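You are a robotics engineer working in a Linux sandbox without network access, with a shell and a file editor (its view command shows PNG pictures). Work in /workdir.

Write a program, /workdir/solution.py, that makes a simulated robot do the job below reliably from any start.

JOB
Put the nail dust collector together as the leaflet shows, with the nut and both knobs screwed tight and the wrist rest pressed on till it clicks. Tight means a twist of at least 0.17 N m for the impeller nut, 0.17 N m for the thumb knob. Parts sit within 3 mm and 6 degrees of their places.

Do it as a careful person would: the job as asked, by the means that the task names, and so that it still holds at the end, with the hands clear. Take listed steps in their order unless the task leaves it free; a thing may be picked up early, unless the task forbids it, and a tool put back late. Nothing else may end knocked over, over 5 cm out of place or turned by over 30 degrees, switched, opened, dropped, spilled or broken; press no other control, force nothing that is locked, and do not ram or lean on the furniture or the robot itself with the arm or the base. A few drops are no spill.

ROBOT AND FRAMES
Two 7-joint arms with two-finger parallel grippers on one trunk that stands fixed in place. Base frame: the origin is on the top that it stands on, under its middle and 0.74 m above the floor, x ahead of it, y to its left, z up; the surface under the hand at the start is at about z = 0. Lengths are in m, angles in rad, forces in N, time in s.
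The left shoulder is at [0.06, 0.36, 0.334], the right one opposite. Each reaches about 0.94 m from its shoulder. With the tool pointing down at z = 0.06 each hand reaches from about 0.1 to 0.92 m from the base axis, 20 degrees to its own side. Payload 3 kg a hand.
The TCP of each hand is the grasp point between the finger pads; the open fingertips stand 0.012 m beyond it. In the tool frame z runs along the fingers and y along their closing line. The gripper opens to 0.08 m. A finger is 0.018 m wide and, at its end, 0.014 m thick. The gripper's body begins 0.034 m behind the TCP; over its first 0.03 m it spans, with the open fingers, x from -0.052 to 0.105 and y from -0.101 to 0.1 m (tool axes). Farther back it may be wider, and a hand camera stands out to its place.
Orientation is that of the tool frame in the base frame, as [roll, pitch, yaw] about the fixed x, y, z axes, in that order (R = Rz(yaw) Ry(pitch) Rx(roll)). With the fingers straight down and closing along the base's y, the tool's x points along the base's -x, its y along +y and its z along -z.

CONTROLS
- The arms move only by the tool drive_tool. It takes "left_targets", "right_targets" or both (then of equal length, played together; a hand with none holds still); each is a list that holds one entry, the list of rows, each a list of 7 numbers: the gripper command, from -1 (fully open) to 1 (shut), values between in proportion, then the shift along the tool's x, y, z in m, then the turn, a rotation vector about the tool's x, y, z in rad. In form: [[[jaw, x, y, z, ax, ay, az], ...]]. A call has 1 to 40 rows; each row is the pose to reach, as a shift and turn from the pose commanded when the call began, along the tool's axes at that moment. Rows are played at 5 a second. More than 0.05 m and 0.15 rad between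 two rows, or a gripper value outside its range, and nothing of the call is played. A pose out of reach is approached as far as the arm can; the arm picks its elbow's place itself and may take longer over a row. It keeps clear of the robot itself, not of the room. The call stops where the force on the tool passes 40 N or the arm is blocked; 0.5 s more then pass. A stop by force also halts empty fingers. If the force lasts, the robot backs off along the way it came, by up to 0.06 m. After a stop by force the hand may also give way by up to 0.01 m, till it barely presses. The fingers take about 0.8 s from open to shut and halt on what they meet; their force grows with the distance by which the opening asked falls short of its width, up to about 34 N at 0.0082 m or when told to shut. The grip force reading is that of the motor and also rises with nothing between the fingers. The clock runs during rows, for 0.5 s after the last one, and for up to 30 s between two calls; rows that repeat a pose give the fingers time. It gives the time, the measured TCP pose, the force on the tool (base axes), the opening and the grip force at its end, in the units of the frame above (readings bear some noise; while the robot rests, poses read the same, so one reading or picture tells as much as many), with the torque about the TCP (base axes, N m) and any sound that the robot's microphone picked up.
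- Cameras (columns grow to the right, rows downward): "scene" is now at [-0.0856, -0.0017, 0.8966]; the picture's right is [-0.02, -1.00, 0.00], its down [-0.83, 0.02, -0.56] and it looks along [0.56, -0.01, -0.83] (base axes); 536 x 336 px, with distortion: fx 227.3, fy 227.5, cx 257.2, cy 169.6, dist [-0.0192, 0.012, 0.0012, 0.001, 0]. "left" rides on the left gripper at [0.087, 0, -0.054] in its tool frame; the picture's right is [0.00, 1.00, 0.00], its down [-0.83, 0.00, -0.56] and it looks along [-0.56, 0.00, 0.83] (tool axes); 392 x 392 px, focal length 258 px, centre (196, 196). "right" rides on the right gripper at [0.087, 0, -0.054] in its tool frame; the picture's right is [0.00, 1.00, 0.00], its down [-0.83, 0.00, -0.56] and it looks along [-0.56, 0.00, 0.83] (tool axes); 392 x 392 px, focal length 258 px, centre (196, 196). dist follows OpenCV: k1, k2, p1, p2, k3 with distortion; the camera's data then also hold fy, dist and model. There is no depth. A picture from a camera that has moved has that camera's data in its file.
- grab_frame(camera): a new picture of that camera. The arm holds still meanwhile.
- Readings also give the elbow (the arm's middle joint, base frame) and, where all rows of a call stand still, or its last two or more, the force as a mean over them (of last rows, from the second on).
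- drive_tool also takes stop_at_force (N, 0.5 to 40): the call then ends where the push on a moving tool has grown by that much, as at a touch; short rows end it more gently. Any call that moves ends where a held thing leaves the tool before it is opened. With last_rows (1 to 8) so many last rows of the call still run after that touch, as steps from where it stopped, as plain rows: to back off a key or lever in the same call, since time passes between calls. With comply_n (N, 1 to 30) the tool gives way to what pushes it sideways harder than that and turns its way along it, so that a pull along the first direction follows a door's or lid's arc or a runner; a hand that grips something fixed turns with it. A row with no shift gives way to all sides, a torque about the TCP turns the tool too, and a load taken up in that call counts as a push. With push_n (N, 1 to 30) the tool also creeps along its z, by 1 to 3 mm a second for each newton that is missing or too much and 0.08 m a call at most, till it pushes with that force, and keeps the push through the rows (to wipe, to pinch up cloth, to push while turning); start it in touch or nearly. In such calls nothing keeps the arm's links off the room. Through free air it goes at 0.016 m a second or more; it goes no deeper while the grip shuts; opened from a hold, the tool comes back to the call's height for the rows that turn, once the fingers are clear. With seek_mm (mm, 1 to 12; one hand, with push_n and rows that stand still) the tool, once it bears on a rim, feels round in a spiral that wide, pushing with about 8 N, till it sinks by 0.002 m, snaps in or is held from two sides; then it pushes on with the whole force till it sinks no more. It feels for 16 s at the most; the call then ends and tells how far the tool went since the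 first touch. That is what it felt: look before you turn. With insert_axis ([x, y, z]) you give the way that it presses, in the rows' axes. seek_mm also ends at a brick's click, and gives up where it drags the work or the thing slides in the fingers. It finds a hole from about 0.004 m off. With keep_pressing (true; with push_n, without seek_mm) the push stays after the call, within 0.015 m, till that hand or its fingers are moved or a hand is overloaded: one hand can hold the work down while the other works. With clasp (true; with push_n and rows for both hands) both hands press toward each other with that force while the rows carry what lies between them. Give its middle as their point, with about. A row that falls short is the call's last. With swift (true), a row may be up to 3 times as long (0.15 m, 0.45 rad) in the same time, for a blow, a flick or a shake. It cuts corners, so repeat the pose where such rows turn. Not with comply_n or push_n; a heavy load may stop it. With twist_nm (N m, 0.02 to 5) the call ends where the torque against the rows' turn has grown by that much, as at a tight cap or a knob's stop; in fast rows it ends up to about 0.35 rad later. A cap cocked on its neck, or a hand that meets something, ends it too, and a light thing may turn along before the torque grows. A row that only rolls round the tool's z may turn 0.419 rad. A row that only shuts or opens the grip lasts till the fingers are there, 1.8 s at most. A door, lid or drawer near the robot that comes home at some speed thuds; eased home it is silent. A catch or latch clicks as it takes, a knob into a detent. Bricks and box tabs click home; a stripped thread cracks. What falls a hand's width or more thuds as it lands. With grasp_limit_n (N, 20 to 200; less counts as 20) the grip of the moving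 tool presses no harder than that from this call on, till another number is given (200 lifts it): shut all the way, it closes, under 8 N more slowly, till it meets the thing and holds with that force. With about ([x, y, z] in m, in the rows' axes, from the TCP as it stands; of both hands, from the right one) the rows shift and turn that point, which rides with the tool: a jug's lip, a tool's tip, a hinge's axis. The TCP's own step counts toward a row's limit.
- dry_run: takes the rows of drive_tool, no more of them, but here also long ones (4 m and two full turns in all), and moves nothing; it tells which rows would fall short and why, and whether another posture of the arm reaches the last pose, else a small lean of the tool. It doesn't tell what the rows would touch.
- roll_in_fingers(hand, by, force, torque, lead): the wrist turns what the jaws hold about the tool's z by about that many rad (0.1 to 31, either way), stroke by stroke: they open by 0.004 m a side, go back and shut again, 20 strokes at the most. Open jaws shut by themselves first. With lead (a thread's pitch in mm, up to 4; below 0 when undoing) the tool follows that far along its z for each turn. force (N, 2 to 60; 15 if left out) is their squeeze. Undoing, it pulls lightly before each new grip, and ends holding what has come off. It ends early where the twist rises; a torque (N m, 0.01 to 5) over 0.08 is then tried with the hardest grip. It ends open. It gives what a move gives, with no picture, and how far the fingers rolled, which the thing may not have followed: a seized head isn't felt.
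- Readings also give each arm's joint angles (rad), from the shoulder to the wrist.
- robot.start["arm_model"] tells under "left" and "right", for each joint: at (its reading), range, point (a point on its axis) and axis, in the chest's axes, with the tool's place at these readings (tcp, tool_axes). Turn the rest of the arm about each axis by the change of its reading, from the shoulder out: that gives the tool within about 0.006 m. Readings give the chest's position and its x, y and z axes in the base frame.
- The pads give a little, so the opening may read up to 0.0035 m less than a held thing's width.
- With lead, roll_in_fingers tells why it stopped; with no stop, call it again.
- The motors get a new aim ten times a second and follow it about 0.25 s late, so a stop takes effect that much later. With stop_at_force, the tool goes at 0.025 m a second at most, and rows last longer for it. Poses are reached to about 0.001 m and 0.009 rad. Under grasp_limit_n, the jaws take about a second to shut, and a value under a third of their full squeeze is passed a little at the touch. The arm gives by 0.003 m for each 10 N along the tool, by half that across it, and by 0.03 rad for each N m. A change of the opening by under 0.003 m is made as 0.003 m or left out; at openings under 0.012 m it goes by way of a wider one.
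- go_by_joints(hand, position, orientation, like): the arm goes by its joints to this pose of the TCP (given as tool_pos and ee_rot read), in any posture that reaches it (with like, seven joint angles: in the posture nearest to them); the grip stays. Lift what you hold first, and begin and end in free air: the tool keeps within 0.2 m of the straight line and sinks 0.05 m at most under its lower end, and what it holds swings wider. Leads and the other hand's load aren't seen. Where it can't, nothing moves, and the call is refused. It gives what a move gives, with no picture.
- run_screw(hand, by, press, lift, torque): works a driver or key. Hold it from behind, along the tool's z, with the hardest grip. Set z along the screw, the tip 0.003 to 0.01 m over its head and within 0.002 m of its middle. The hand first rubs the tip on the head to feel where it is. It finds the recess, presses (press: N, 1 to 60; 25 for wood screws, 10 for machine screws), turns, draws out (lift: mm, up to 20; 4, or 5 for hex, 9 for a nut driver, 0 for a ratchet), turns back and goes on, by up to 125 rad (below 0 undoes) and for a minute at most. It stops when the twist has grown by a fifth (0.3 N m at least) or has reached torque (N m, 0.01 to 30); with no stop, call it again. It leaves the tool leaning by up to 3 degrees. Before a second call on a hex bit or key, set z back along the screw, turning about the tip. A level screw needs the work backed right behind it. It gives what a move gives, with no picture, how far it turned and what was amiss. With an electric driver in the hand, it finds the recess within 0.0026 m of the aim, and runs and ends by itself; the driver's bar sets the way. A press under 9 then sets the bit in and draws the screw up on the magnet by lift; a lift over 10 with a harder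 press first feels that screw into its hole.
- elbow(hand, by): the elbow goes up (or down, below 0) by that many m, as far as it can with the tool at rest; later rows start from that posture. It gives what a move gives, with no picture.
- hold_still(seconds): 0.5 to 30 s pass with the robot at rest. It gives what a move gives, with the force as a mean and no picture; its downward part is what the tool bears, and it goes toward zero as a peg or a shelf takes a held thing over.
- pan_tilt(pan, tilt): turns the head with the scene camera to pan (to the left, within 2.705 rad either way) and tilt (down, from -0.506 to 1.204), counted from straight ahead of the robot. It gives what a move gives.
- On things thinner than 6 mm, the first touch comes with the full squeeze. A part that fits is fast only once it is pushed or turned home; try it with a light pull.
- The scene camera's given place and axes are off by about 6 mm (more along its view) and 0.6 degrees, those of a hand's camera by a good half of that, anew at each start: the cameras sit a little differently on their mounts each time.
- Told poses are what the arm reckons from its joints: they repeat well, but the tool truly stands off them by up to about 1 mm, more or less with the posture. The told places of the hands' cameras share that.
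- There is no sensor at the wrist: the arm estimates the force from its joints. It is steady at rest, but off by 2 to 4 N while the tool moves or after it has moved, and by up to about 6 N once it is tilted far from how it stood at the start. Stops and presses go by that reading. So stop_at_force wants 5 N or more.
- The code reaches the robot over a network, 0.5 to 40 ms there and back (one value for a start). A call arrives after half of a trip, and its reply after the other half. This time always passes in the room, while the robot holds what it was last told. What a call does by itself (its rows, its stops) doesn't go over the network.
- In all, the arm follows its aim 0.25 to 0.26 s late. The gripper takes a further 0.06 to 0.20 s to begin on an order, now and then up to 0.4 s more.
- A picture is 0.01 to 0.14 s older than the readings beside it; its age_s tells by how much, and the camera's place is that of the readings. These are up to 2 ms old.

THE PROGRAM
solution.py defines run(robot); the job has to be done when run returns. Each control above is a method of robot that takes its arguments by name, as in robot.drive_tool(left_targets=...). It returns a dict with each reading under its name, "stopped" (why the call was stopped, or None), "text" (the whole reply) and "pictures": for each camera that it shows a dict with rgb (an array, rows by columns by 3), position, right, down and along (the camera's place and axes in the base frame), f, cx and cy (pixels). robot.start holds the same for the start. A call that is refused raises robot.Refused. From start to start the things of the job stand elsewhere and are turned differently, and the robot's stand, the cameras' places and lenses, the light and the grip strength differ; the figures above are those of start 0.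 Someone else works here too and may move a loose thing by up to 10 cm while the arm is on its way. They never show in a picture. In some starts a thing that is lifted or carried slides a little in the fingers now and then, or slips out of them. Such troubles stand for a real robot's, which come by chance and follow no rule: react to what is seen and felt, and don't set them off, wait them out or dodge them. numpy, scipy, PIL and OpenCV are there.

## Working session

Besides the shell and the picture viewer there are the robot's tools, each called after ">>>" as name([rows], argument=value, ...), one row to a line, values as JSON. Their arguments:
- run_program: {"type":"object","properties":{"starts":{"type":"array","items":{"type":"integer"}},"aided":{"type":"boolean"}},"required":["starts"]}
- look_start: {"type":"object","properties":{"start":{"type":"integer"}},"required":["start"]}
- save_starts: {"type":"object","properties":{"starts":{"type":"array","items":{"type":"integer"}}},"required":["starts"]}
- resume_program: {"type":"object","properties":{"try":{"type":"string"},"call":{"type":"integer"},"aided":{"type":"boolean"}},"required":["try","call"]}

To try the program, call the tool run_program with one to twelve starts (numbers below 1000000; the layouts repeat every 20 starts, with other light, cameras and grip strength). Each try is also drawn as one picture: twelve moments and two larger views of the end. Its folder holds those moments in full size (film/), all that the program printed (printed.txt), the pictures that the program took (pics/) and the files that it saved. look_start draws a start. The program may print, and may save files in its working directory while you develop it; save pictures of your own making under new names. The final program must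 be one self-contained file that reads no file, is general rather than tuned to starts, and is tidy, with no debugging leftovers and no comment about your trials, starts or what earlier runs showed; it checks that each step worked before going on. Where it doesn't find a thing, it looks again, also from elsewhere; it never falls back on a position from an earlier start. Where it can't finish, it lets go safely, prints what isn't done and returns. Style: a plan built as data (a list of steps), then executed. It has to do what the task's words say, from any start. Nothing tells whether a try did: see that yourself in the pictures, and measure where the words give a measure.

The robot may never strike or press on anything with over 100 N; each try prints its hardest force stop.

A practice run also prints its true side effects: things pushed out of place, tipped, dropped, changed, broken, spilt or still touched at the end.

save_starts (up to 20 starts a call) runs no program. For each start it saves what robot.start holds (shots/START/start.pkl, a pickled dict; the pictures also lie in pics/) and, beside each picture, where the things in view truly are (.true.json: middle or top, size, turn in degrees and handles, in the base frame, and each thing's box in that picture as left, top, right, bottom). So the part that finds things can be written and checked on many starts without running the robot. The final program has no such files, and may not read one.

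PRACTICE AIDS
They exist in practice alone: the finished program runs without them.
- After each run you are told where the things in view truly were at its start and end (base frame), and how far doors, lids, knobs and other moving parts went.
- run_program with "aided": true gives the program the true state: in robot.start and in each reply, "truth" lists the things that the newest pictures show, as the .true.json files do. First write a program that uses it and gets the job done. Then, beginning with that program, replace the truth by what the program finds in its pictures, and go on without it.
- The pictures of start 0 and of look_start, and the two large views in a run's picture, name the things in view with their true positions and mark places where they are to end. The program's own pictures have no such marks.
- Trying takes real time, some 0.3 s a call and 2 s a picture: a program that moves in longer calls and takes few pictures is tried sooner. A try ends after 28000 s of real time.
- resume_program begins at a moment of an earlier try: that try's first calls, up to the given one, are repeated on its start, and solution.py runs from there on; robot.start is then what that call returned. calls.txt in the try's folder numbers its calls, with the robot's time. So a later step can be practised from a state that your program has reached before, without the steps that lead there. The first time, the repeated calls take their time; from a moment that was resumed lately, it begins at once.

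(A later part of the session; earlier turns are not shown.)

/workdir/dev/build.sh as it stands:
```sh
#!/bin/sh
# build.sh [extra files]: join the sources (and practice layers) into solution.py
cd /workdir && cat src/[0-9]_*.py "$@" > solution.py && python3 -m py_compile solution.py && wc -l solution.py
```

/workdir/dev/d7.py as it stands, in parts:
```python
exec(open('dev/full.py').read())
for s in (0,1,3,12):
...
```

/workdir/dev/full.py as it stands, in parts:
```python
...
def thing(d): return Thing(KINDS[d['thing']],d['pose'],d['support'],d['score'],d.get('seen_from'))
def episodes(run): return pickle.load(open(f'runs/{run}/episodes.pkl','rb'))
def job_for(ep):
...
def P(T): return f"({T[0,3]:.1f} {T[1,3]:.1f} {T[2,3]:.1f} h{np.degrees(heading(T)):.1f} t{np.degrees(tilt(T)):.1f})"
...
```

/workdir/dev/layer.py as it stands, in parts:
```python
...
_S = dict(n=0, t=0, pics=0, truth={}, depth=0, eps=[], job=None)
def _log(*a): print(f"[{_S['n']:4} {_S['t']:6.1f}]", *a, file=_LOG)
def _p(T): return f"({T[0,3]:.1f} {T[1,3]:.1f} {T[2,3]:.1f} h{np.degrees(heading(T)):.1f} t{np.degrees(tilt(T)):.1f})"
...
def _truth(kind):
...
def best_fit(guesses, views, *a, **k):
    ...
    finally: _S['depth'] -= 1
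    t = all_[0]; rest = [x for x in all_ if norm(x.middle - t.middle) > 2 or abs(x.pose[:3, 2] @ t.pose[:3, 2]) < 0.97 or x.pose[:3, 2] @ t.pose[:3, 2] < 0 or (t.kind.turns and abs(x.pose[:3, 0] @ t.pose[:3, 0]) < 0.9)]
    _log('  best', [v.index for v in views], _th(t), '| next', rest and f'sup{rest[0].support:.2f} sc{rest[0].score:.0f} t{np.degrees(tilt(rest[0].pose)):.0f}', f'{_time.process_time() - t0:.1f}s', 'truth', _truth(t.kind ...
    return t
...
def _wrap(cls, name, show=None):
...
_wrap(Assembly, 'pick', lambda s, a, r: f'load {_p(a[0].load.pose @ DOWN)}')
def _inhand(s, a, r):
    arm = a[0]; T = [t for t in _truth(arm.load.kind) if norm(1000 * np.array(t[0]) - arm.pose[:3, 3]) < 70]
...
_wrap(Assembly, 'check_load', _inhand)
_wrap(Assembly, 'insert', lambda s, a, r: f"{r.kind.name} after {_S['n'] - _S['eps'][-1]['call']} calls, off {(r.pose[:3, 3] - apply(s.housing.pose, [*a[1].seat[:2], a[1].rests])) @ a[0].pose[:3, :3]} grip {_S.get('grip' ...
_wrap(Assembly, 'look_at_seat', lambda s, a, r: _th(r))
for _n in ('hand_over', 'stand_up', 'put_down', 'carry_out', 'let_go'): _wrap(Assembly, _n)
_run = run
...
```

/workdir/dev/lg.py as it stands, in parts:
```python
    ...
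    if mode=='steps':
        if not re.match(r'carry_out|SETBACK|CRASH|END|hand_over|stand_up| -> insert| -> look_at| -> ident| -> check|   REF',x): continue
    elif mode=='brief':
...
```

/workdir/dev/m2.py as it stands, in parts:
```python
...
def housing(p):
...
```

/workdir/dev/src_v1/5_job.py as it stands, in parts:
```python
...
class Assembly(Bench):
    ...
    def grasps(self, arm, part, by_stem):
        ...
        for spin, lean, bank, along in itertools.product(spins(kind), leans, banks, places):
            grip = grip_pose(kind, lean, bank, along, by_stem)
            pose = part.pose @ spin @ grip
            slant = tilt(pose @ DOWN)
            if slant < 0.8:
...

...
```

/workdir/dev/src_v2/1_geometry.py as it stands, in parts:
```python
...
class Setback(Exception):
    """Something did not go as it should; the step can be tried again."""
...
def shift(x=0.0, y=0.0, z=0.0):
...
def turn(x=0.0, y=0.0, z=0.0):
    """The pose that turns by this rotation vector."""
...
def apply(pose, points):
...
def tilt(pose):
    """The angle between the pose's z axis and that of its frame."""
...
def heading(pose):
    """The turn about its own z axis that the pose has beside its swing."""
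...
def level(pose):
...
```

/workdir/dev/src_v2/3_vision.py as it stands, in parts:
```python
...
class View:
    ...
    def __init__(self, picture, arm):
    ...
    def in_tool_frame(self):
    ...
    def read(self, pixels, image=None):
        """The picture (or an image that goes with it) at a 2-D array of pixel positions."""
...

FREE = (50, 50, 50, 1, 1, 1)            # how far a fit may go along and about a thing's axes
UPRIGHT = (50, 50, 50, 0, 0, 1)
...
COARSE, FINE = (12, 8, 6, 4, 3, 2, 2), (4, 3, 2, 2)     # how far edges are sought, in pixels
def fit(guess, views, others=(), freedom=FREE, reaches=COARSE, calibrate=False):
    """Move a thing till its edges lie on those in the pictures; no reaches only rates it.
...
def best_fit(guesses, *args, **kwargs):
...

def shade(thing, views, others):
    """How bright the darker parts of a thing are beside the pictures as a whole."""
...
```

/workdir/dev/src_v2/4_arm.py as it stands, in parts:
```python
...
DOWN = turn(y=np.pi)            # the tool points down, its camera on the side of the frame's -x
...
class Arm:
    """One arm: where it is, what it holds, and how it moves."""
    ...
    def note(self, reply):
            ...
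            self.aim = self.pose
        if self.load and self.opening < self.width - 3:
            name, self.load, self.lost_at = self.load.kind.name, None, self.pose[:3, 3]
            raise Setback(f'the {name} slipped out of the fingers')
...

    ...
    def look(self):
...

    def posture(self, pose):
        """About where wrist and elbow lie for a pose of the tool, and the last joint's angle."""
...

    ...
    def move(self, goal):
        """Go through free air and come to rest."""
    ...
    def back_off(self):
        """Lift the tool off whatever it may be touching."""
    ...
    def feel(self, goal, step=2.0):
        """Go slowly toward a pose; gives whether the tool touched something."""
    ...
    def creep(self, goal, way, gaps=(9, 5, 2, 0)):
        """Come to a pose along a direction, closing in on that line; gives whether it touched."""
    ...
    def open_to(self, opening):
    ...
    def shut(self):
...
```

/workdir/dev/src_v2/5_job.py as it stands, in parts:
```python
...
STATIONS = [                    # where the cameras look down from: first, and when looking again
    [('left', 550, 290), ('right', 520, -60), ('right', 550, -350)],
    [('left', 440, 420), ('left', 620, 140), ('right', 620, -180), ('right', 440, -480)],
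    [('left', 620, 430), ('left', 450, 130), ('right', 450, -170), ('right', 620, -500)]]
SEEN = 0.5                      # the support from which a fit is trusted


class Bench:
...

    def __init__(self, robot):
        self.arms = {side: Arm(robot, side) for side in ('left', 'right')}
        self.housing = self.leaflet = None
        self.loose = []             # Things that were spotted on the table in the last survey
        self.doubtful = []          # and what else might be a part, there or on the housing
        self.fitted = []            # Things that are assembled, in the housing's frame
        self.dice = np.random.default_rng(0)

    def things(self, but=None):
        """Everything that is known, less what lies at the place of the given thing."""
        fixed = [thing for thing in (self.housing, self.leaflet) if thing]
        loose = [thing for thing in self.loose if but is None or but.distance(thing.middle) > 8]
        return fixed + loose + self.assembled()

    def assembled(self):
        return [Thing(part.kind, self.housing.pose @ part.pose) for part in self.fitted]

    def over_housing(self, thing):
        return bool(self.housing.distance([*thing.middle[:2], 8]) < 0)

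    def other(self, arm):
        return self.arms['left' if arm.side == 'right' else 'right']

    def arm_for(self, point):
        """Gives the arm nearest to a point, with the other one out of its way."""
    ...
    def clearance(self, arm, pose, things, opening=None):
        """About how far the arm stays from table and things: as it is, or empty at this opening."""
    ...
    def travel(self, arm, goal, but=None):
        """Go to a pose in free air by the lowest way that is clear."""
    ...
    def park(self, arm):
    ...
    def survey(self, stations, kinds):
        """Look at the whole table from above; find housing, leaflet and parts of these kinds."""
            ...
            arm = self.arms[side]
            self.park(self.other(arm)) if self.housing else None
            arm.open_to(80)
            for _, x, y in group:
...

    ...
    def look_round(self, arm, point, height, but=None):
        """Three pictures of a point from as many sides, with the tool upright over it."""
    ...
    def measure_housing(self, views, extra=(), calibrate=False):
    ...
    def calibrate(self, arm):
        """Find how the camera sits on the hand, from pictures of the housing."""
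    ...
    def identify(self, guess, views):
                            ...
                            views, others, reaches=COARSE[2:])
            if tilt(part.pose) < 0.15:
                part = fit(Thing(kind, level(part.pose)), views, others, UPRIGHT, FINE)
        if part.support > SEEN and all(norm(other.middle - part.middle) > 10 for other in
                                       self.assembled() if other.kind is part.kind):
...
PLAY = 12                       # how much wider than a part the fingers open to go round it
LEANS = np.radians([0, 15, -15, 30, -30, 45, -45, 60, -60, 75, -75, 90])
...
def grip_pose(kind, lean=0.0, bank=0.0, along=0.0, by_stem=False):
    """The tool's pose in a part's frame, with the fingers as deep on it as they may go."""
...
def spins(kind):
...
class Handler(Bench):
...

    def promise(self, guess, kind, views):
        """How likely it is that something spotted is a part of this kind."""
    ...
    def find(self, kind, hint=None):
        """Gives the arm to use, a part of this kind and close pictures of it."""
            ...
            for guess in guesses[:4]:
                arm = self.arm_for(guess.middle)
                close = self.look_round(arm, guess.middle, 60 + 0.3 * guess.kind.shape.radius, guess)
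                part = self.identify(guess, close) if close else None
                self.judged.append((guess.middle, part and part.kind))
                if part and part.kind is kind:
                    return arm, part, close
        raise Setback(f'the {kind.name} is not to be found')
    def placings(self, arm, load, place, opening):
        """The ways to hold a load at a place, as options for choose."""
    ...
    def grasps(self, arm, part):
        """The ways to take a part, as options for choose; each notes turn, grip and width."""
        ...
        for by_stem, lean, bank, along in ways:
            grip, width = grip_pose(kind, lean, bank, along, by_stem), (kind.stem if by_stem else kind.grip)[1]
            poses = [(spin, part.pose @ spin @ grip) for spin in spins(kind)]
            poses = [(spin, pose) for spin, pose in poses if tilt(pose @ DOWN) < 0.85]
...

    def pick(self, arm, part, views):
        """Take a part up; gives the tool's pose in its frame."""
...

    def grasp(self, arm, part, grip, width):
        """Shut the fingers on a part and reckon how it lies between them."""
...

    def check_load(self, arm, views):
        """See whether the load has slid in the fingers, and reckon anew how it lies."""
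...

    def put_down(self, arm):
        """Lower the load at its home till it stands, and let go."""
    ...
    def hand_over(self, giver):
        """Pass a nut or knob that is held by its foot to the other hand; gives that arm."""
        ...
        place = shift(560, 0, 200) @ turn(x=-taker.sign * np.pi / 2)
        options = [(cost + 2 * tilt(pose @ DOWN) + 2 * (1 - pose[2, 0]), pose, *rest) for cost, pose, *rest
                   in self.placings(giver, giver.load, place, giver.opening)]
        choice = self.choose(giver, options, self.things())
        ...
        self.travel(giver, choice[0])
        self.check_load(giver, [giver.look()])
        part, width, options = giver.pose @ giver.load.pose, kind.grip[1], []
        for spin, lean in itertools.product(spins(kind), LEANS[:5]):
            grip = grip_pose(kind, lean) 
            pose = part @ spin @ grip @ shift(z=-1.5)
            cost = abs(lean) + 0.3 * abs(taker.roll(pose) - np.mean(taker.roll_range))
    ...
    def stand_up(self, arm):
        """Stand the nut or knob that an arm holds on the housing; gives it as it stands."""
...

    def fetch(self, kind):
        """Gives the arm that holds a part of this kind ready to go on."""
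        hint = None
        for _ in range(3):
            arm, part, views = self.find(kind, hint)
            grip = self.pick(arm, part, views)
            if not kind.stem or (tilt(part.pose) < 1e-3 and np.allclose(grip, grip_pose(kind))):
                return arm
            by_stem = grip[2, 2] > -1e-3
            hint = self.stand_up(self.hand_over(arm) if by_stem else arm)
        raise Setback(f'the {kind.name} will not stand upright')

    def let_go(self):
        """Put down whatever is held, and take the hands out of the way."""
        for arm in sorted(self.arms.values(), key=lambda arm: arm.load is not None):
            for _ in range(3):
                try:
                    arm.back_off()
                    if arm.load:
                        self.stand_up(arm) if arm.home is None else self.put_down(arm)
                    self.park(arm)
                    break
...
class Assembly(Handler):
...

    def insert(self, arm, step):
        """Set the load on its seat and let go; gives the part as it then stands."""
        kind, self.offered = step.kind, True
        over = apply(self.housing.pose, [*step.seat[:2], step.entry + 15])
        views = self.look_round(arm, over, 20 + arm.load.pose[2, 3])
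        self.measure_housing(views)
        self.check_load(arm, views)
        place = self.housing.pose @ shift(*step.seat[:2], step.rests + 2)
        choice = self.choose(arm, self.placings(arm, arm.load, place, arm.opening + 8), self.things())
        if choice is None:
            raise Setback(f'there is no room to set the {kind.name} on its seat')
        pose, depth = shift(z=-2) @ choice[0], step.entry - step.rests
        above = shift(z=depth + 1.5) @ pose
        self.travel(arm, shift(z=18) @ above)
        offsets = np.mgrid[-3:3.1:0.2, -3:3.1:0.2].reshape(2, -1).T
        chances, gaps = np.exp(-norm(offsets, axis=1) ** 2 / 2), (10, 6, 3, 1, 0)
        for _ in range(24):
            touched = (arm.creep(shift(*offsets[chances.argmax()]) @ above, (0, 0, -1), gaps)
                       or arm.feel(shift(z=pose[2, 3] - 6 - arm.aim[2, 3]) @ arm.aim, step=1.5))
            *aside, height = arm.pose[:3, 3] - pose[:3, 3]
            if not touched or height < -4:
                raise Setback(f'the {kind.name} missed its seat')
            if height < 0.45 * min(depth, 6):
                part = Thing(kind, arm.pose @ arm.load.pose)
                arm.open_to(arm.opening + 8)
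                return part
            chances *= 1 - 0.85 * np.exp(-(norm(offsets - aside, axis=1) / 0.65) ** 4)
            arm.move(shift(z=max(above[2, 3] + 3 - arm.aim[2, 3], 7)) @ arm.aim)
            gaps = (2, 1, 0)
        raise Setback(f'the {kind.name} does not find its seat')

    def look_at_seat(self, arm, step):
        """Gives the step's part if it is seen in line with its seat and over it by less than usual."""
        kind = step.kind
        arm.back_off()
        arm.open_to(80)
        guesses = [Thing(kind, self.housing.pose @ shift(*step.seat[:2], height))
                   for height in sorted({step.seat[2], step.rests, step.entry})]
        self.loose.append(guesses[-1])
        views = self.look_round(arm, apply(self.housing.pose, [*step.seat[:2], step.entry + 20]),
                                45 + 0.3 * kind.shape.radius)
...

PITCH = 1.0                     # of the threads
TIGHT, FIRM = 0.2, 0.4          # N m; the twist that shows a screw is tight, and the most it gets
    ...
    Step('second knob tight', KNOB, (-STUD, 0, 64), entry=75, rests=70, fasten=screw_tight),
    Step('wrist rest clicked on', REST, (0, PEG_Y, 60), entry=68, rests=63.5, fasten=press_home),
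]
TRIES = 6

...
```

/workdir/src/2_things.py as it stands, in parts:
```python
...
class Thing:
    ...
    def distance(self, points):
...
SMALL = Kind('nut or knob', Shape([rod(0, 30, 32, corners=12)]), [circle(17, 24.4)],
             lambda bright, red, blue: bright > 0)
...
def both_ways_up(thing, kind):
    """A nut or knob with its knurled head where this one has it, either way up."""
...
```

```bash
cd /workdir && python3 - <<'E'
def sub(path, old, new, count=1):
    s=open(path).read(); assert s.count(old)>=1,(path,old); open(path,'w').write(s.replace(old,new,count))
def between(path, a, b, new):
    s=open(path).read(); i=s.index(a); j=s.index(b,i); open(path,'w').write(s[:i]+new+s[j:])
V='src/3_vision.py'; A='src/4_arm.py'; J='src/5_job.py'
sub(V,'''def shade(thing, views, others):''','''def levelled(thing, views, others):
    """The thing as standing level, unless the pictures speak against that."""
    middle = thing.kind.shape.middle
    guess = Thing(thing.kind, level(thing.pose @ shift(*middle)) @ shift(*-middle))
    upright = fit(guess, views, others, UPRIGHT, FINE)
    return upright if tilt(thing.pose) < 0.2 and upright.support > thing.support - 0.07 else thing


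def shade(thing, views, others):''')
sub(A,"self.opening < self.width - 3:\n            name","self.opening < 0.4 * self.width:\n            name")
sub(A,'''    def posture(self, pose):''','''    def check_load(self):
        """See how far the load has slid out of the fingers; gives the picture."""
        view, load = self.look(), self.load
        views = [view.in_tool_frame()]
        guesses = [Thing(load.kind, shift(z=slide) @ load.pose) for slide in np.arange(-3, 10, 0.5)]
        slid = best_fit(guesses, views, reaches=())
        if not load.kind.stem:
            sagged = best_fit(guesses[::4], views, freedom=(2, 0, 5, 0, 0.2, 0))
            slid = sagged if sagged.support > slid.support + 0.2 else slid
        if slid.support > SEEN:
            self.load = slid
        return view

    def posture(self, pose):''')
sub(V,"FREE = (50,","SEEN = 0.5                              # the support from which a fit is trusted\nFREE = (50,")
sub(J,"SEEN = 0.5                      # the support from which a fit is trusted\n","")
sub(J,"            self.park(self.other(arm)) if self.housing else None\n","            if self.housing:\n                self.park(self.other(arm))\n")
sub(J,'''            if tilt(part.pose) < 0.15:
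                part = fit(Thing(kind, level(part.pose)), views, others, UPRIGHT, FINE)
        if part.support''','''        part = levelled(part, views, others)
        if part.support''')
between(J,"    def __init__(self, robot):\n        super().__init__(robot)\n        self.wanted","    def promise(",'''    def __init__(self, robot):
        super().__init__(robot)
        self.steps = []             # the steps that remain, the one in hand first
        self.judged = []            # where close looks were taken, and the kind that each showed
        self.vacated = []           # level places on the table from which parts were taken
        self.sighted_by = None      # the arm that measured the housing since the last survey

    def survey_for_parts(self, stations):
        """Survey the table for the parts that are still to be fitted, the large ones first."""
        kinds, self.sighted_by = [step.kind for step in self.steps], None
        return self.survey(stations, [kind for kind in kinds if not kind.stem]
                           + [SMALL for kind in kinds if kind.stem])

    def sight(self, arm):
        """Measure the housing round the seat that is to be filled; gives the pictures."""
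        step = self.steps[0]
        over = apply(self.housing.pose, [*step.seat[:2], step.entry + 20])
        views = self.look_round(arm, over, 45 + 0.3 * step.kind.shape.radius)
        self.measure_housing(views, [Thing(step.kind, self.housing.pose @ shift(*step.seat))])
        self.sighted_by = arm
        return views

''')
sub(J,'''                arm = self.arm_for(guess.middle)
                close = self.look_round(arm, guess.middle, 60 + 0.3 * guess.kind.shape.radius, guess)
''','''                arm = self.arm_for(guess.middle)
                if self.sighted_by is not arm:
                    self.sight(arm)
                height = 60 + 0.3 * guess.kind.shape.radius
                close = self.look_round(arm, guess.middle, height, but=guess)
''')
sub(J,'''            grip, width = grip_pose(kind, lean, bank, along, by_stem), (kind.stem if by_stem else kind.grip)[1]
''','''            grip = grip_pose(kind, lean, bank, along, by_stem)
            width = (kind.stem if by_stem else kind.grip)[1]
''')
between(J,"    def pick(self","    def grasp(self",'''    def pick(self, arm, part, views, pose, spin, grip, width):
        """Take a part up with one of its grasps."""
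        kind, others, upright = part.kind, self.things(but=part), tilt(part.pose) < 1e-3
        arm.open_to(width + PLAY + 30)
        self.travel(arm, pose @ shift(z=-40), but=part)
        last = arm.look()
        part = fit(part, [*views, last], others, UPRIGHT if upright else FREE, FINE)
        if fit(part, [last], others, reaches=()).support < 0.6 * SEEN:
            raise Setback(f'the {kind.name} is not where it was')
        self.reach_round(arm, part, part.pose @ spin @ grip, width + PLAY)
        self.grasp(arm, Thing(kind, part.pose @ spin), grip, width)
        if upright and not self.over_housing(part):
            self.vacated.append(part.pose[:3, 3])
        self.lift(arm, part)

    def reach_round(self, arm, part, pose, opening):
        """Bring the open fingers round a part from just above it."""
        arm.open_to(opening)
        if arm.creep(pose, pose[:3, 2], gaps=(20, 9, 4, 0)):
            if norm(arm.pose[:3, 3] - pose[:3, 3]) > 5:
                raise Setback(f'the fingers met something on their way to the {part.kind.name}')
            arm.move(arm.aim @ shift(z=-1.5))

    def lift(self, arm, part):
        arm.home, arm.lost_at = arm.pose, None
        self.loose = [thing for thing in self.loose if part.distance(thing.middle) > 8]
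        arm.move(shift(z=30) @ arm.aim)

    def move_clear(self, arm, part):
        """Take a hemmed-in nut or knob anyhow and lay it in the open; gives it as it lies there."""
        floor = apply(part.pose, part.kind.shape.points)[:, 2].min()
        foot, options = shift(*part.middle[:2], floor), []
        for spin, lean in itertools.product(spins(part.kind), LEANS[:7]):
            height = 3 + 8 * np.cos(lean) + 9 * abs(np.sin(lean))
            grip = spin @ shift(z=height) @ DOWN @ turn(y=lean) @ shift(z=-4)
            options.append((2 * abs(lean), foot @ grip, 46, grip))
        choice = self.choose(arm, options, self.things(but=part))
        if choice is None:
            raise Setback(f'there is no room to grip the {part.kind.name}')
        pose, grip = choice
        options = [(-min(self.housing.distance(place + [0, 0, 10]), 150) / 10,
                    shift(*place) @ spin @ grip, 46, shift(*place))
                   for place in self.vacated for spin in spins(part.kind)]
        choice = self.choose(arm, options, self.things(but=part))
        if choice is None:
            raise Setback(f'there is no room to lay the {part.kind.name} down')
        self.travel(arm, pose @ shift(z=-45), but=part)
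        self.reach_round(arm, part, pose, 46)
        arm.shut()
        if arm.opening < 8:
            raise Setback(f'the {part.kind.name} is not where it was')
        arm.load, arm.width = Thing(part.kind, inv(arm.pose) @ part.pose), arm.opening
        self.lift(arm, part)
        arm.home, place = choice
        self.put_down(arm)
        return Thing(SMALL, place)

''')
between(J,"    def check_load(self","    def put_down(","")
sub(J,'''        options = [(cost + 2 * tilt(pose @ DOWN) + 2 * (1 - pose[2, 0]), pose, *rest) for cost, pose, *rest
                   in self.placings(giver, giver.load, place, giver.opening)]''','''        options = [(cost + 2 * tilt(pose @ DOWN) + 2 * (1 - pose[2, 0]), pose, *rest)
                   for cost, pose, *rest in self.placings(giver, giver.load, place, giver.opening)]''')
sub(J,"self.check_load(giver, [giver.look()])","giver.check_load()")
sub(J,"grip = grip_pose(kind, lean) \n","grip = grip_pose(kind, lean)\n")
between(J,"    def fetch(self","    def let_go(",'''    def fetch(self, kind):
        """Gives the arm that holds a part of this kind ready to go on."""
        hint = None
        for _ in range(4):
            arm, part, views = self.find(kind, hint)
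            choice = self.choose(arm, self.grasps(arm, part), self.things(but=part))
            if choice is None and not kind.stem:
                raise Setback(f'there is no room to grip the {kind.name}')
            if choice is None:
                hint = self.move_clear(arm, part)
                continue
            pose, (spin, grip, width) = choice
            self.pick(arm, part, views, pose, spin, grip, width)
            if not kind.stem or (tilt(part.pose) < 1e-3 and np.allclose(grip, grip_pose(kind))):
                return arm
            by_stem = grip[2, 2] > -1e-3
            hint = self.stand_up(self.hand_over(arm) if by_stem else arm)
        raise Setback(f'the {kind.name} will not stand upright')

''')
sub(J,'''                    if arm.load:
                        self.stand_up(arm) if arm.home is None else self.put_down(arm)
''','''                    if arm.load and arm.home is None:
                        self.stand_up(arm)
                    elif arm.load:
                        self.put_down(arm)
''')
between(J,"    def insert(self","PITCH = 1.0",'''    def insert(self, arm, step):
        """Set the load on its seat and let go; gives the part as it then stands."""
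        kind, depth, self.offered = step.kind, step.entry - step.rests, True
        place = self.housing.pose @ shift(*step.seat[:2], step.rests + 2)
        options = self.placings(arm, arm.load, place, arm.opening + 8)
        choice = self.choose(arm, options, self.things())
        if choice is None:
            raise Setback(f'there is no room to set the {kind.name} on its seat')
        seat = inv(self.housing.pose) @ shift(z=-2) @ choice[0] @ arm.load.pose

        def holding(x=0.0, y=0.0, z=0.0):
            """The pose of the tool that has the load this far off its seat."""
            return shift(x, y, z) @ self.housing.pose @ seat @ inv(arm.load.pose)

        def off_seat():
            return arm.pose[:3, 3] - holding()[:3, 3]

        self.travel(arm, holding(z=depth + 20))
        view = arm.check_load()
        if fit(self.housing, [view], self.assembled(), reaches=()).support < 0.7 * SEEN:
            self.sight(arm)
            self.travel(arm, holding(z=depth + 20))
        offsets = np.mgrid[-3:3.1:0.2, -3:3.1:0.2].reshape(2, -1).T
        chances, gaps = np.exp(-norm(offsets, axis=1) ** 2 / 2), (10, 6, 3, 1, 0)
        sunk = min(depth / 2, 5)
        for _ in range(24):
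            touched = (arm.creep(holding(*offsets[chances.argmax()], depth + 1.5), (0, 0, -1), gaps)
                       or arm.feel(shift(z=-6 - off_seat()[2]) @ arm.aim, step=1.5))
            if off_seat()[2] > sunk:
                arm.check_load()
            *aside, height = off_seat()
            if not touched or height < -4:
                raise Setback(f'the {kind.name} missed its seat')
            if height <= sunk:
                part = Thing(kind, arm.pose @ arm.load.pose)
                arm.open_to(arm.opening + 8)
                return part
            chances *= 1 - 0.85 * np.exp(-(norm(offsets - aside, axis=1) / 0.65) ** 4)
            arm.move(shift(z=max(depth + 4.5 - height, 7)) @ arm.aim)
            gaps = (2, 1, 0)
        raise Setback(f'the {kind.name} does not find its seat')

    def look_at_seat(self, arm, step):
        """Gives the step's part if it is seen to have entered its seat, else None."""
        kind = step.kind
        arm.back_off()
        arm.open_to(80)
        views, others = self.sight(arm), self.things()
        guesses = [Thing(kind, self.housing.pose @ shift(*step.seat[:2], height))
                   for height in (step.seat[2], step.rests, step.entry)]
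        if kind.stem:
            guesses = [way for guess in guesses for way in both_ways_up(guess, kind)]
        part = levelled(best_fit(guesses, views, others, reaches=COARSE[1:]), views, others)
        off = inv(self.housing.pose @ shift(*step.seat)) @ part.pose
        in_line = (norm(apply(off, kind.shape.middle)[:2]) < 2.5 and tilt(off) < 0.1
                   and abs(heading(off)) * (kind.turns > 0) < 0.08)
        entered = step.seat[2] - 3 < part.pose[2, 3] < step.rests + 2
        return part if part.support > 0.9 * SEEN and in_line and entered else None

    def carry_out(self, step):
        """Do a step, going on from wherever it has come to."""
        if not self.calibrated:
            self.survey_for_parts(STATIONS[0])
            for arm in self.arms.values():
                self.calibrate(arm)
            self.calibrated = True
        part = None
        if self.offered:
            self.survey_for_parts(STATIONS[0])
            arm = self.arm_for(apply(self.housing.pose, step.seat))
            part = self.look_at_seat(arm, step)
        if part is None:
            arm = self.fetch(step.kind)
            part = self.insert(arm, step)
        if step.fasten:
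            step.fasten(self, arm, step, part)
        part = self.look_at_seat(arm, step)
        if part is None or part.pose[2, 3] > step.seat[2] + 2:
            raise Setback(f'the {step.kind.name} does not sit as it should')
        self.fitted.append(Thing(step.kind, shift(*step.seat)))

    def begin(self, steps):
        """Make ready for the first of the steps that remain."""
        self.steps, self.offered = steps, False
        for arm in self.arms.values():
            arm.lost_at, arm.sounds = None, []


''')
sub(J,"entry=68, rests=63.5,","entry=68, rests=63,")
sub(J,"TRIES = 6","TRIES = 8")
L='dev/layer.py'
between(L,"def _inhand(","_wrap(Assembly, 'insert'",'''_acheck = Arm.check_load
def _check(arm):
    was = arm.load.pose; _S['depth'] += 1; _S['quiet'] = 1
    try: v = _acheck(arm)
    finally: _S['depth'] -= 1; _S['quiet'] = 0
    T = [apply(inv(arm.pose), 1000 * np.array(t[0])) - arm.load.middle for t in _truth(arm.load.kind)]
    _log(' -> check_load', v.index, f'{arm.load.pose[2, 3] - was[2, 3]:+.1f}', _p(arm.load.pose @ DOWN), f'sup{arm.load.support:.2f}', *[f'trueoff {np.round(t, 1)}' for t in T if norm(t) < 30])
    return v
Arm.check_load = _check
''')
sub(L,"    _log('  best',","    if not _S.get('quiet'): _log('  best',")
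sub(L,"for _n in ('hand_over',","for _n in ('move_clear', 'sight', 'hand_over',")
sub('dev/lg.py',"hand_over|stand_up|","hand_over|move_clear|stand_up|")
E
dev/build.sh dev/layer.py; cat > dev/d8.py <<'E'
exec(open('dev/full.py').read())
run='019_start12'; eps=episodes(run)
ep=[e for e in eps if e['name']=='pick' and e['call']==338][0]
job=job_for(ep); part=thing(ep['args'][1]); arm=job.arms['right']
job.vacated=[thing(e['args'][1]).pose[:3,3] for e in eps if e['name']=='pick' and e['call']<300]; print(job.vacated)
print('grasp',job.choose(arm,job.grasps(arm,part),job.things(but=part)))
c=job.choose
def choose(a,o,t):
    r=c(a,o,t); print('choice',r and (P(r[0]@DOWN),job.clearance(a,r[0],t,46))); return r
job.choose=choose
try: job.move_clear(arm,part)
except Exception as e: print(repr(e))
E
python3 dev/d8.py
```

```text
1430 solution.py
[array([ 376.97, -170.7 ,    6.16]), array([ 457.58, -174.54,    5.2 ]), array([425.2 , 307.58,   5.83]), array([576.24, 311.95,   5.84]), array([ 494.3 , -228.12,    4.96])]
grasp None
choice ('(566.0 -103.2 16.3 h120.0 t15.0)', np.float64(3.418269160874246))
choice ('(425.7 306.7 22.8 h120.0 t15.0)', np.float64(9.833244941626262))
AttributeError("type object 'Dummy' has no attribute 'drive_tool'")
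```

```bash
cd /workdir && python3 - <<'E'
def sub(path, old, new, count=1):
    s=open(path).read(); assert s.count(old)>=1,(path,old); open(path,'w').write(s.replace(old,new,count))
sub('src/5_job.py','''        options = [(-min(self.housing.distance(place + [0, 0, 10]), 150) / 10,
                    shift(*place) @ spin @ grip, 46, shift(*place))
                   for place in self.vacated for spin in spins(part.kind)]
''','''        options = [(norm(place - part.middle) / 100
                    - min(self.housing.distance(place + [0, 0, 10]), 130) / 10,
                    shift(*place) @ spin @ grip, 46, shift(*place))
                   for place in self.vacated for spin in spins(part.kind)]
''')
E
dev/build.sh dev/layer.py; python3 dev/d8.py; python3 -m pyflakes solution.py 2>&1 | head
```

```text
1431 solution.py
[array([ 376.97, -170.7 ,    6.16]), array([ 457.58, -174.54,    5.2 ]), array([425.2 , 307.58,   5.83]), array([576.24, 311.95,   5.84]), array([ 494.3 , -228.12,    4.96])]
grasp None
choice ('(566.0 -103.2 16.3 h120.0 t15.0)', np.float64(3.418269160874246))
choice ('(495.3 -228.4 21.9 h165.0 t15.0)', np.float64(8.960766024306352))
AttributeError("type object 'Dummy' has no attribute 'drive_tool'")
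python3.13: No module named pyflakes
```

>>> run_program(starts=[2,5,6,7,8,9,12,17], aided=true)

```text
start 2: the program ran to its end; ended at 1237 s after 456 calls; force stops 0; side effects: none; picture: runs/020_start2/film.png
truly, at the start (base frame, m): collector housing middle [0.555, -0.058, 0.038], turned 96.0 degrees; fan impeller middle [0.502, -0.362, 0.016], turned -180.0 degrees; pleated filter middle [0.439, 0.339, 0.021], turned -25.0 degrees; top grille middle [0.596, 0.28, 0.021], turned 87.0 degrees; impeller nut middle [0.426, -0.22, 0.014], turned -126.0 degrees; thumb knob middle [0.596, -0.395, 0.02], turned 160.0 degrees; thumb knob middle [0.421, -0.369, 0.02], turned 44.0 degrees; wrist rest middle [0.64, -0.259, 0.016], turned -71.0 degrees; impeller board middle [0.513, -0.311, 0.003], turned 83.0 degrees; filter board middle [0.523, 0.285, 0.003], turned 87.0 degrees; dust collector leaflet middle [0.252, -0.117, 0.133], turned 82.0 degrees
truly, at the end (base frame, m): collector housing middle [0.553, -0.059, 0.038], turned 96.0 degrees; pleated filter middle [0.531, -0.061, 0.069], turned -84.0 degrees; top grille middle [0.531, -0.062, 0.075], turned 96.0 degrees; thumb knob middle [0.539, -0.138, 0.077], turned -105.0 degrees; thumb knob middle [0.522, 0.015, 0.077], turned 164.0 degrees; wrist rest middle [0.624, -0.052, 0.071], turned -84.0 degrees; impeller board middle [0.513, -0.311, 0.003], turned 83.0 degrees; filter board middle [0.523, 0.285, 0.003], turned 86.0 degrees
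The dust collector is put together.

start 5: the program ran to its end; ended at 1267 s after 549 calls; force stops 0; side effects: none; picture: runs/020_start5/film.png
truly, at the start (base frame, m): collector housing middle [0.479, -0.078, 0.038], turned 87.0 degrees; fan impeller middle [0.446, -0.335, 0.016], turned 100.0 degrees; pleated filter middle [0.47, 0.269, 0.021], turned 90.0 degrees; top grille middle [0.643, 0.358, 0.02], turned -170.0 degrees; impeller nut middle [0.427, -0.236, 0.011], turned -51.0 degrees; thumb knob middle [0.511, -0.185, 0.014], turned -140.0 degrees; thumb knob middle [0.62, -0.205, 0.014], turned 7.0 degrees; wrist rest middle [0.571, -0.424, 0.017], turned 109.0 degrees; filter board middle [0.548, 0.27, 0.003], turned 90.0 degrees; impeller board middle [0.524, -0.349, 0.003], turned 81.0 degrees; dust collector leaflet middle [0.248, -0.005, 0.133], turned 90.0 degrees
truly, at the end (base frame, m): collector housing middle [0.476, -0.078, 0.038], turned 87.0 degrees; pleated filter middle [0.454, -0.077, 0.069], turned 87.0 degrees; top grille middle [0.454, -0.076, 0.075], turned 87.0 degrees; thumb knob middle [0.511, -0.185, 0.014], turned -140.0 degrees; thumb knob middle [0.457, 0.0, 0.077], turned -44.0 degrees; wrist rest middle [0.572, -0.424, 0.017], turned 109.0 degrees; impeller board middle [0.524, -0.349, 0.003], turned 80.0 degrees; filter board middle [0.548, 0.27, 0.003], turned 90.0 degrees
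second knob tight: there is no room to grip the knob
second knob tight: there is no room to grip the knob
second knob tight: there is no room to grip the knob
second knob tight: there is no room to grip the knob
second knob tight: there is no room to grip the knob
second knob tight: there is no room to grip the knob
second knob tight: there is no room to grip the knob
second knob tight: there is no room to grip the knob
Not done: second knob tight, wrist rest clicked on

start 6: the program ran to its end; ended at 1531 s after 648 calls; force stops 0; side effects: none; picture: runs/020_start6/film.png
truly, at the start (base frame, m): collector housing middle [0.56, -0.159, 0.038], turned 91.0 degrees; fan impeller middle [0.448, -0.462, 0.016], turned 25.0 degrees; pleated filter middle [0.434, 0.252, 0.021], turned -68.0 degrees; top grille middle [0.654, 0.255, 0.02], turned -150.0 degrees; impeller nut middle [0.442, -0.301, 0.01], turned 51.0 degrees; thumb knob middle [0.568, -0.481, 0.02], turned 149.0 degrees; thumb knob middle [0.515, -0.308, 0.02], turned -105.0 degrees; wrist rest middle [0.662, -0.443, 0.016], turned -114.0 degrees; filter board middle [0.545, 0.187, 0.003], turned 85.0 degrees; impeller board middle [0.547, -0.406, 0.003], turned 83.0 degrees
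truly, at the end (base frame, m): collector housing middle [0.554, -0.16, 0.038], turned 91.0 degrees; pleated filter middle [0.532, -0.16, 0.069], turned -88.0 degrees; top grille middle [0.531, -0.161, 0.075], turned 91.0 degrees; thumb knob middle [0.534, -0.237, 0.077], turned -49.0 degrees; thumb knob middle [0.53, -0.083, 0.077], turned -146.0 degrees; wrist rest middle [0.626, -0.158, 0.071], turned -89.0 degrees; impeller board middle [0.548, -0.406, 0.003], turned 83.0 degrees; dust collector leaflet middle [0.257, -0.212, 0.133], turned 85.0 degrees; filter board middle [0.545, 0.187, 0.003], turned 85.0 degrees
impeller on the shaft: the impeller slipped out of the fingers
filter in its pocket: the filter slipped out of the fingers
The dust collector is put together.

start 7: the program ran to its end; ended at 1656 s after 701 calls; force stops 0; side effects: none; picture: runs/020_start7/film.png
truly, at the start (base frame, m): collector housing middle [0.518, -0.111, 0.038], turned 86.0 degrees; fan impeller middle [0.46, -0.48, 0.016], turned -90.0 degrees; pleated filter middle [0.428, 0.306, 0.021], turned 44.0 degrees; top grille middle [0.562, 0.213, 0.021], turned 74.0 degrees; impeller nut middle [0.375, -0.302, 0.012], turned 135.0 degrees; thumb knob middle [0.382, -0.37, 0.02], turned -155.0 degrees; thumb knob middle [0.609, -0.253, 0.014], turned 8.0 degrees; wrist rest middle [0.596, -0.375, 0.017], turned -14.0 degrees; filter board middle [0.492, 0.234, 0.003], turned 74.0 degrees; impeller board middle [0.486, -0.391, 0.003], turned 99.0 degrees; dust collector leaflet middle [0.188, -0.044, 0.133], turned 90.0 degrees
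truly, at the end (base frame, m): collector housing middle [0.513, -0.111, 0.038], turned 85.0 degrees; pleated filter middle [0.491, -0.11, 0.069], turned -95.0 degrees; top grille middle [0.491, -0.109, 0.075], turned -94.0 degrees; thumb knob middle [0.485, -0.186, 0.077], turned -69.0 degrees; thumb knob middle [0.497, -0.033, 0.077], turned -27.0 degrees; wrist rest middle [0.584, -0.117, 0.071], turned 85.0 degrees; impeller board middle [0.486, -0.391, 0.003], turned 99.0 degrees; filter board middle [0.492, 0.234, 0.003], turned 74.0 degrees
impeller nut tight: there is no room to stand the nut up
impeller nut tight: there is no room to stand the nut up
impeller nut tight: there is no room to stand the nut up
impeller nut tight: there is no room to stand the nut up
The dust collector is put together.

start 8: the program ran to its end; ended at 1506 s after 596 calls; force stops 0; side effects: none; picture: runs/020_start8/film.png
truly, at the start (base frame, m): collector housing middle [0.428, -0.071, 0.038], turned 102.0 degrees; fan impeller middle [0.346, -0.369, 0.016], turned 6.0 degrees; pleated filter middle [0.372, 0.356, 0.021], turned -56.0 degrees; top grille middle [0.521, 0.246, 0.021], turned 85.0 degrees; impeller nut middle [0.39, -0.223, 0.014], turned 166.0 degrees; thumb knob middle [0.535, -0.18, 0.014], turned -137.0 degrees; thumb knob middle [0.456, -0.341, 0.02], turned 111.0 degrees; wrist rest middle [0.502, -0.35, 0.017], turned 82.0 degrees; filter board middle [0.448, 0.252, 0.003], turned 85.0 degrees; impeller board middle [0.418, -0.323, 0.003], turned 82.0 degrees
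truly, at the end (base frame, m): collector housing middle [0.426, -0.074, 0.038], turned 102.0 degrees; pleated filter middle [0.404, -0.078, 0.069], turned -78.0 degrees; top grille middle [0.404, -0.079, 0.075], turned 102.0 degrees; thumb knob middle [0.388, -0.003, 0.077], turned -98.0 degrees; thumb knob middle [0.42, -0.154, 0.077], turned -172.0 degrees; wrist rest middle [0.496, -0.059, 0.071], turned 102.0 degrees; impeller board middle [0.418, -0.323, 0.003], turned 82.0 degrees; filter board middle [0.448, 0.252, 0.003], turned 85.0 degrees
impeller nut tight: there is no room for a close look at the housing
The dust collector is put together.

start 9: the program ran to its end; ended at 1588 s after 675 calls; force stops 0; side effects: none; picture: runs/020_start9/film.png
truly, at the start (base frame, m): collector housing middle [0.503, -0.013, 0.038], turned 98.0 degrees; fan impeller middle [0.401, -0.301, 0.016], turned 147.0 degrees; pleated filter middle [0.382, 0.39, 0.021], turned -144.0 degrees; top grille middle [0.547, 0.312, 0.021], turned 94.0 degrees; impeller nut middle [0.54, -0.339, 0.014], turned -74.0 degrees; thumb knob middle [0.477, -0.15, 0.014], turned 85.0 degrees; thumb knob middle [0.39, -0.152, 0.014], turned 177.0 degrees; wrist rest middle [0.591, -0.235, 0.017], turned 76.0 degrees; impeller board middle [0.484, -0.279, 0.003], turned 89.0 degrees; filter board middle [0.474, 0.306, 0.003], turned 94.0 degrees; dust collector leaflet middle [0.188, -0.068, 0.133], turned 96.0 degrees
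truly, at the end (base frame, m): collector housing middle [0.501, -0.015, 0.038], turned 98.0 degrees; pleated filter middle [0.479, -0.018, 0.069], turned 98.0 degrees; top grille middle [0.478, -0.018, 0.075], turned 98.0 degrees; thumb knob middle [0.49, -0.094, 0.077], turned -131.0 degrees; thumb knob middle [0.468, 0.059, 0.077], turned -120.0 degrees; wrist rest middle [0.572, -0.005, 0.071], turned 98.0 degrees; filter board middle [0.474, 0.306, 0.003], turned 94.0 degrees; impeller board middle [0.484, -0.279, 0.003], turned 89.0 degrees
impeller nut tight: the fingers did not close on the nut as they should
wrist rest clicked on: the wrist rest missed its seat
wrist rest clicked on: the wrist rest slipped out of the fingers
The dust collector is put together.

start 12: the program ran to its end; ended at 1341 s after 550 calls; force stops 0; side effects: none; picture: runs/020_start12/film.png
truly, at the start (base frame, m): collector housing middle [0.455, 0.004, 0.038], turned 88.0 degrees; fan impeller middle [0.378, -0.171, 0.016], turned 77.0 degrees; pleated filter middle [0.425, 0.307, 0.021], turned 92.0 degrees; top grille middle [0.576, 0.312, 0.021], turned 92.0 degrees; thumb knob middle [0.495, -0.229, 0.02], turned -97.0 degrees; thumb knob middle [0.567, -0.102, 0.012], turned -43.0 degrees; wrist rest middle [0.556, -0.298, 0.017], turned -77.0 degrees; filter board middle [0.503, 0.31, 0.003], turned 92.0 degrees; impeller board middle [0.467, -0.24, 0.003], turned 78.0 degrees; dust collector leaflet middle [0.209, 0.037, 0.133], turned 90.0 degrees
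truly, at the end (base frame, m): collector housing middle [0.452, 0.004, 0.038], turned 88.0 degrees; pleated filter middle [0.429, 0.005, 0.069], turned 88.0 degrees; top grille middle [0.429, 0.005, 0.075], turned 88.0 degrees; thumb knob middle [0.432, 0.082, 0.077], turned -11.0 degrees; thumb knob middle [0.427, -0.072, 0.077], turned 56.0 degrees; wrist rest middle [0.524, 0.002, 0.071], turned 88.0 degrees; filter board middle [0.503, 0.31, 0.003], turned 92.0 degrees; impeller board middle [0.467, -0.24, 0.003], turned 78.0 degrees
The dust collector is put together.

start 17: the program ran to its end; ended at 1458 s after 596 calls; force stops 0; side effects: none; picture: runs/020_start17/film.png
truly, at the start (base frame, m): collector housing middle [0.46, 0.01, 0.038], turned 90.0 degrees; fan impeller middle [0.496, -0.383, 0.016], turned -94.0 degrees; pleated filter middle [0.434, 0.306, 0.021], turned 100.0 degrees; top grille middle [0.583, 0.332, 0.021], turned 100.0 degrees; impeller nut middle [0.597, -0.341, 0.012], turned 136.0 degrees; thumb knob middle [0.448, -0.139, 0.014], turned -164.0 degrees; thumb knob middle [0.514, -0.277, 0.02], turned 91.0 degrees; wrist rest middle [0.58, -0.16, 0.011], turned -36.0 degrees; impeller board middle [0.481, -0.295, 0.003], turned 91.0 degrees; filter board middle [0.511, 0.32, 0.003], turned 100.0 degrees
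truly, at the end (base frame, m): collector housing middle [0.454, 0.012, 0.038], turned 90.0 degrees; pleated filter middle [0.431, 0.013, 0.069], turned 90.0 degrees; top grille middle [0.432, 0.013, 0.075], turned 90.0 degrees; thumb knob middle [0.431, 0.089, 0.077], turned 29.0 degrees; thumb knob middle [0.432, -0.065, 0.077], turned -161.0 degrees; wrist rest middle [0.526, 0.013, 0.071], turned -90.0 degrees; filter board middle [0.511, 0.32, 0.003], turned 100.0 degrees; impeller board middle [0.481, -0.295, 0.003], turned 91.0 degrees
impeller nut tight: there is no room to stand the nut up
The dust collector is put together.
```

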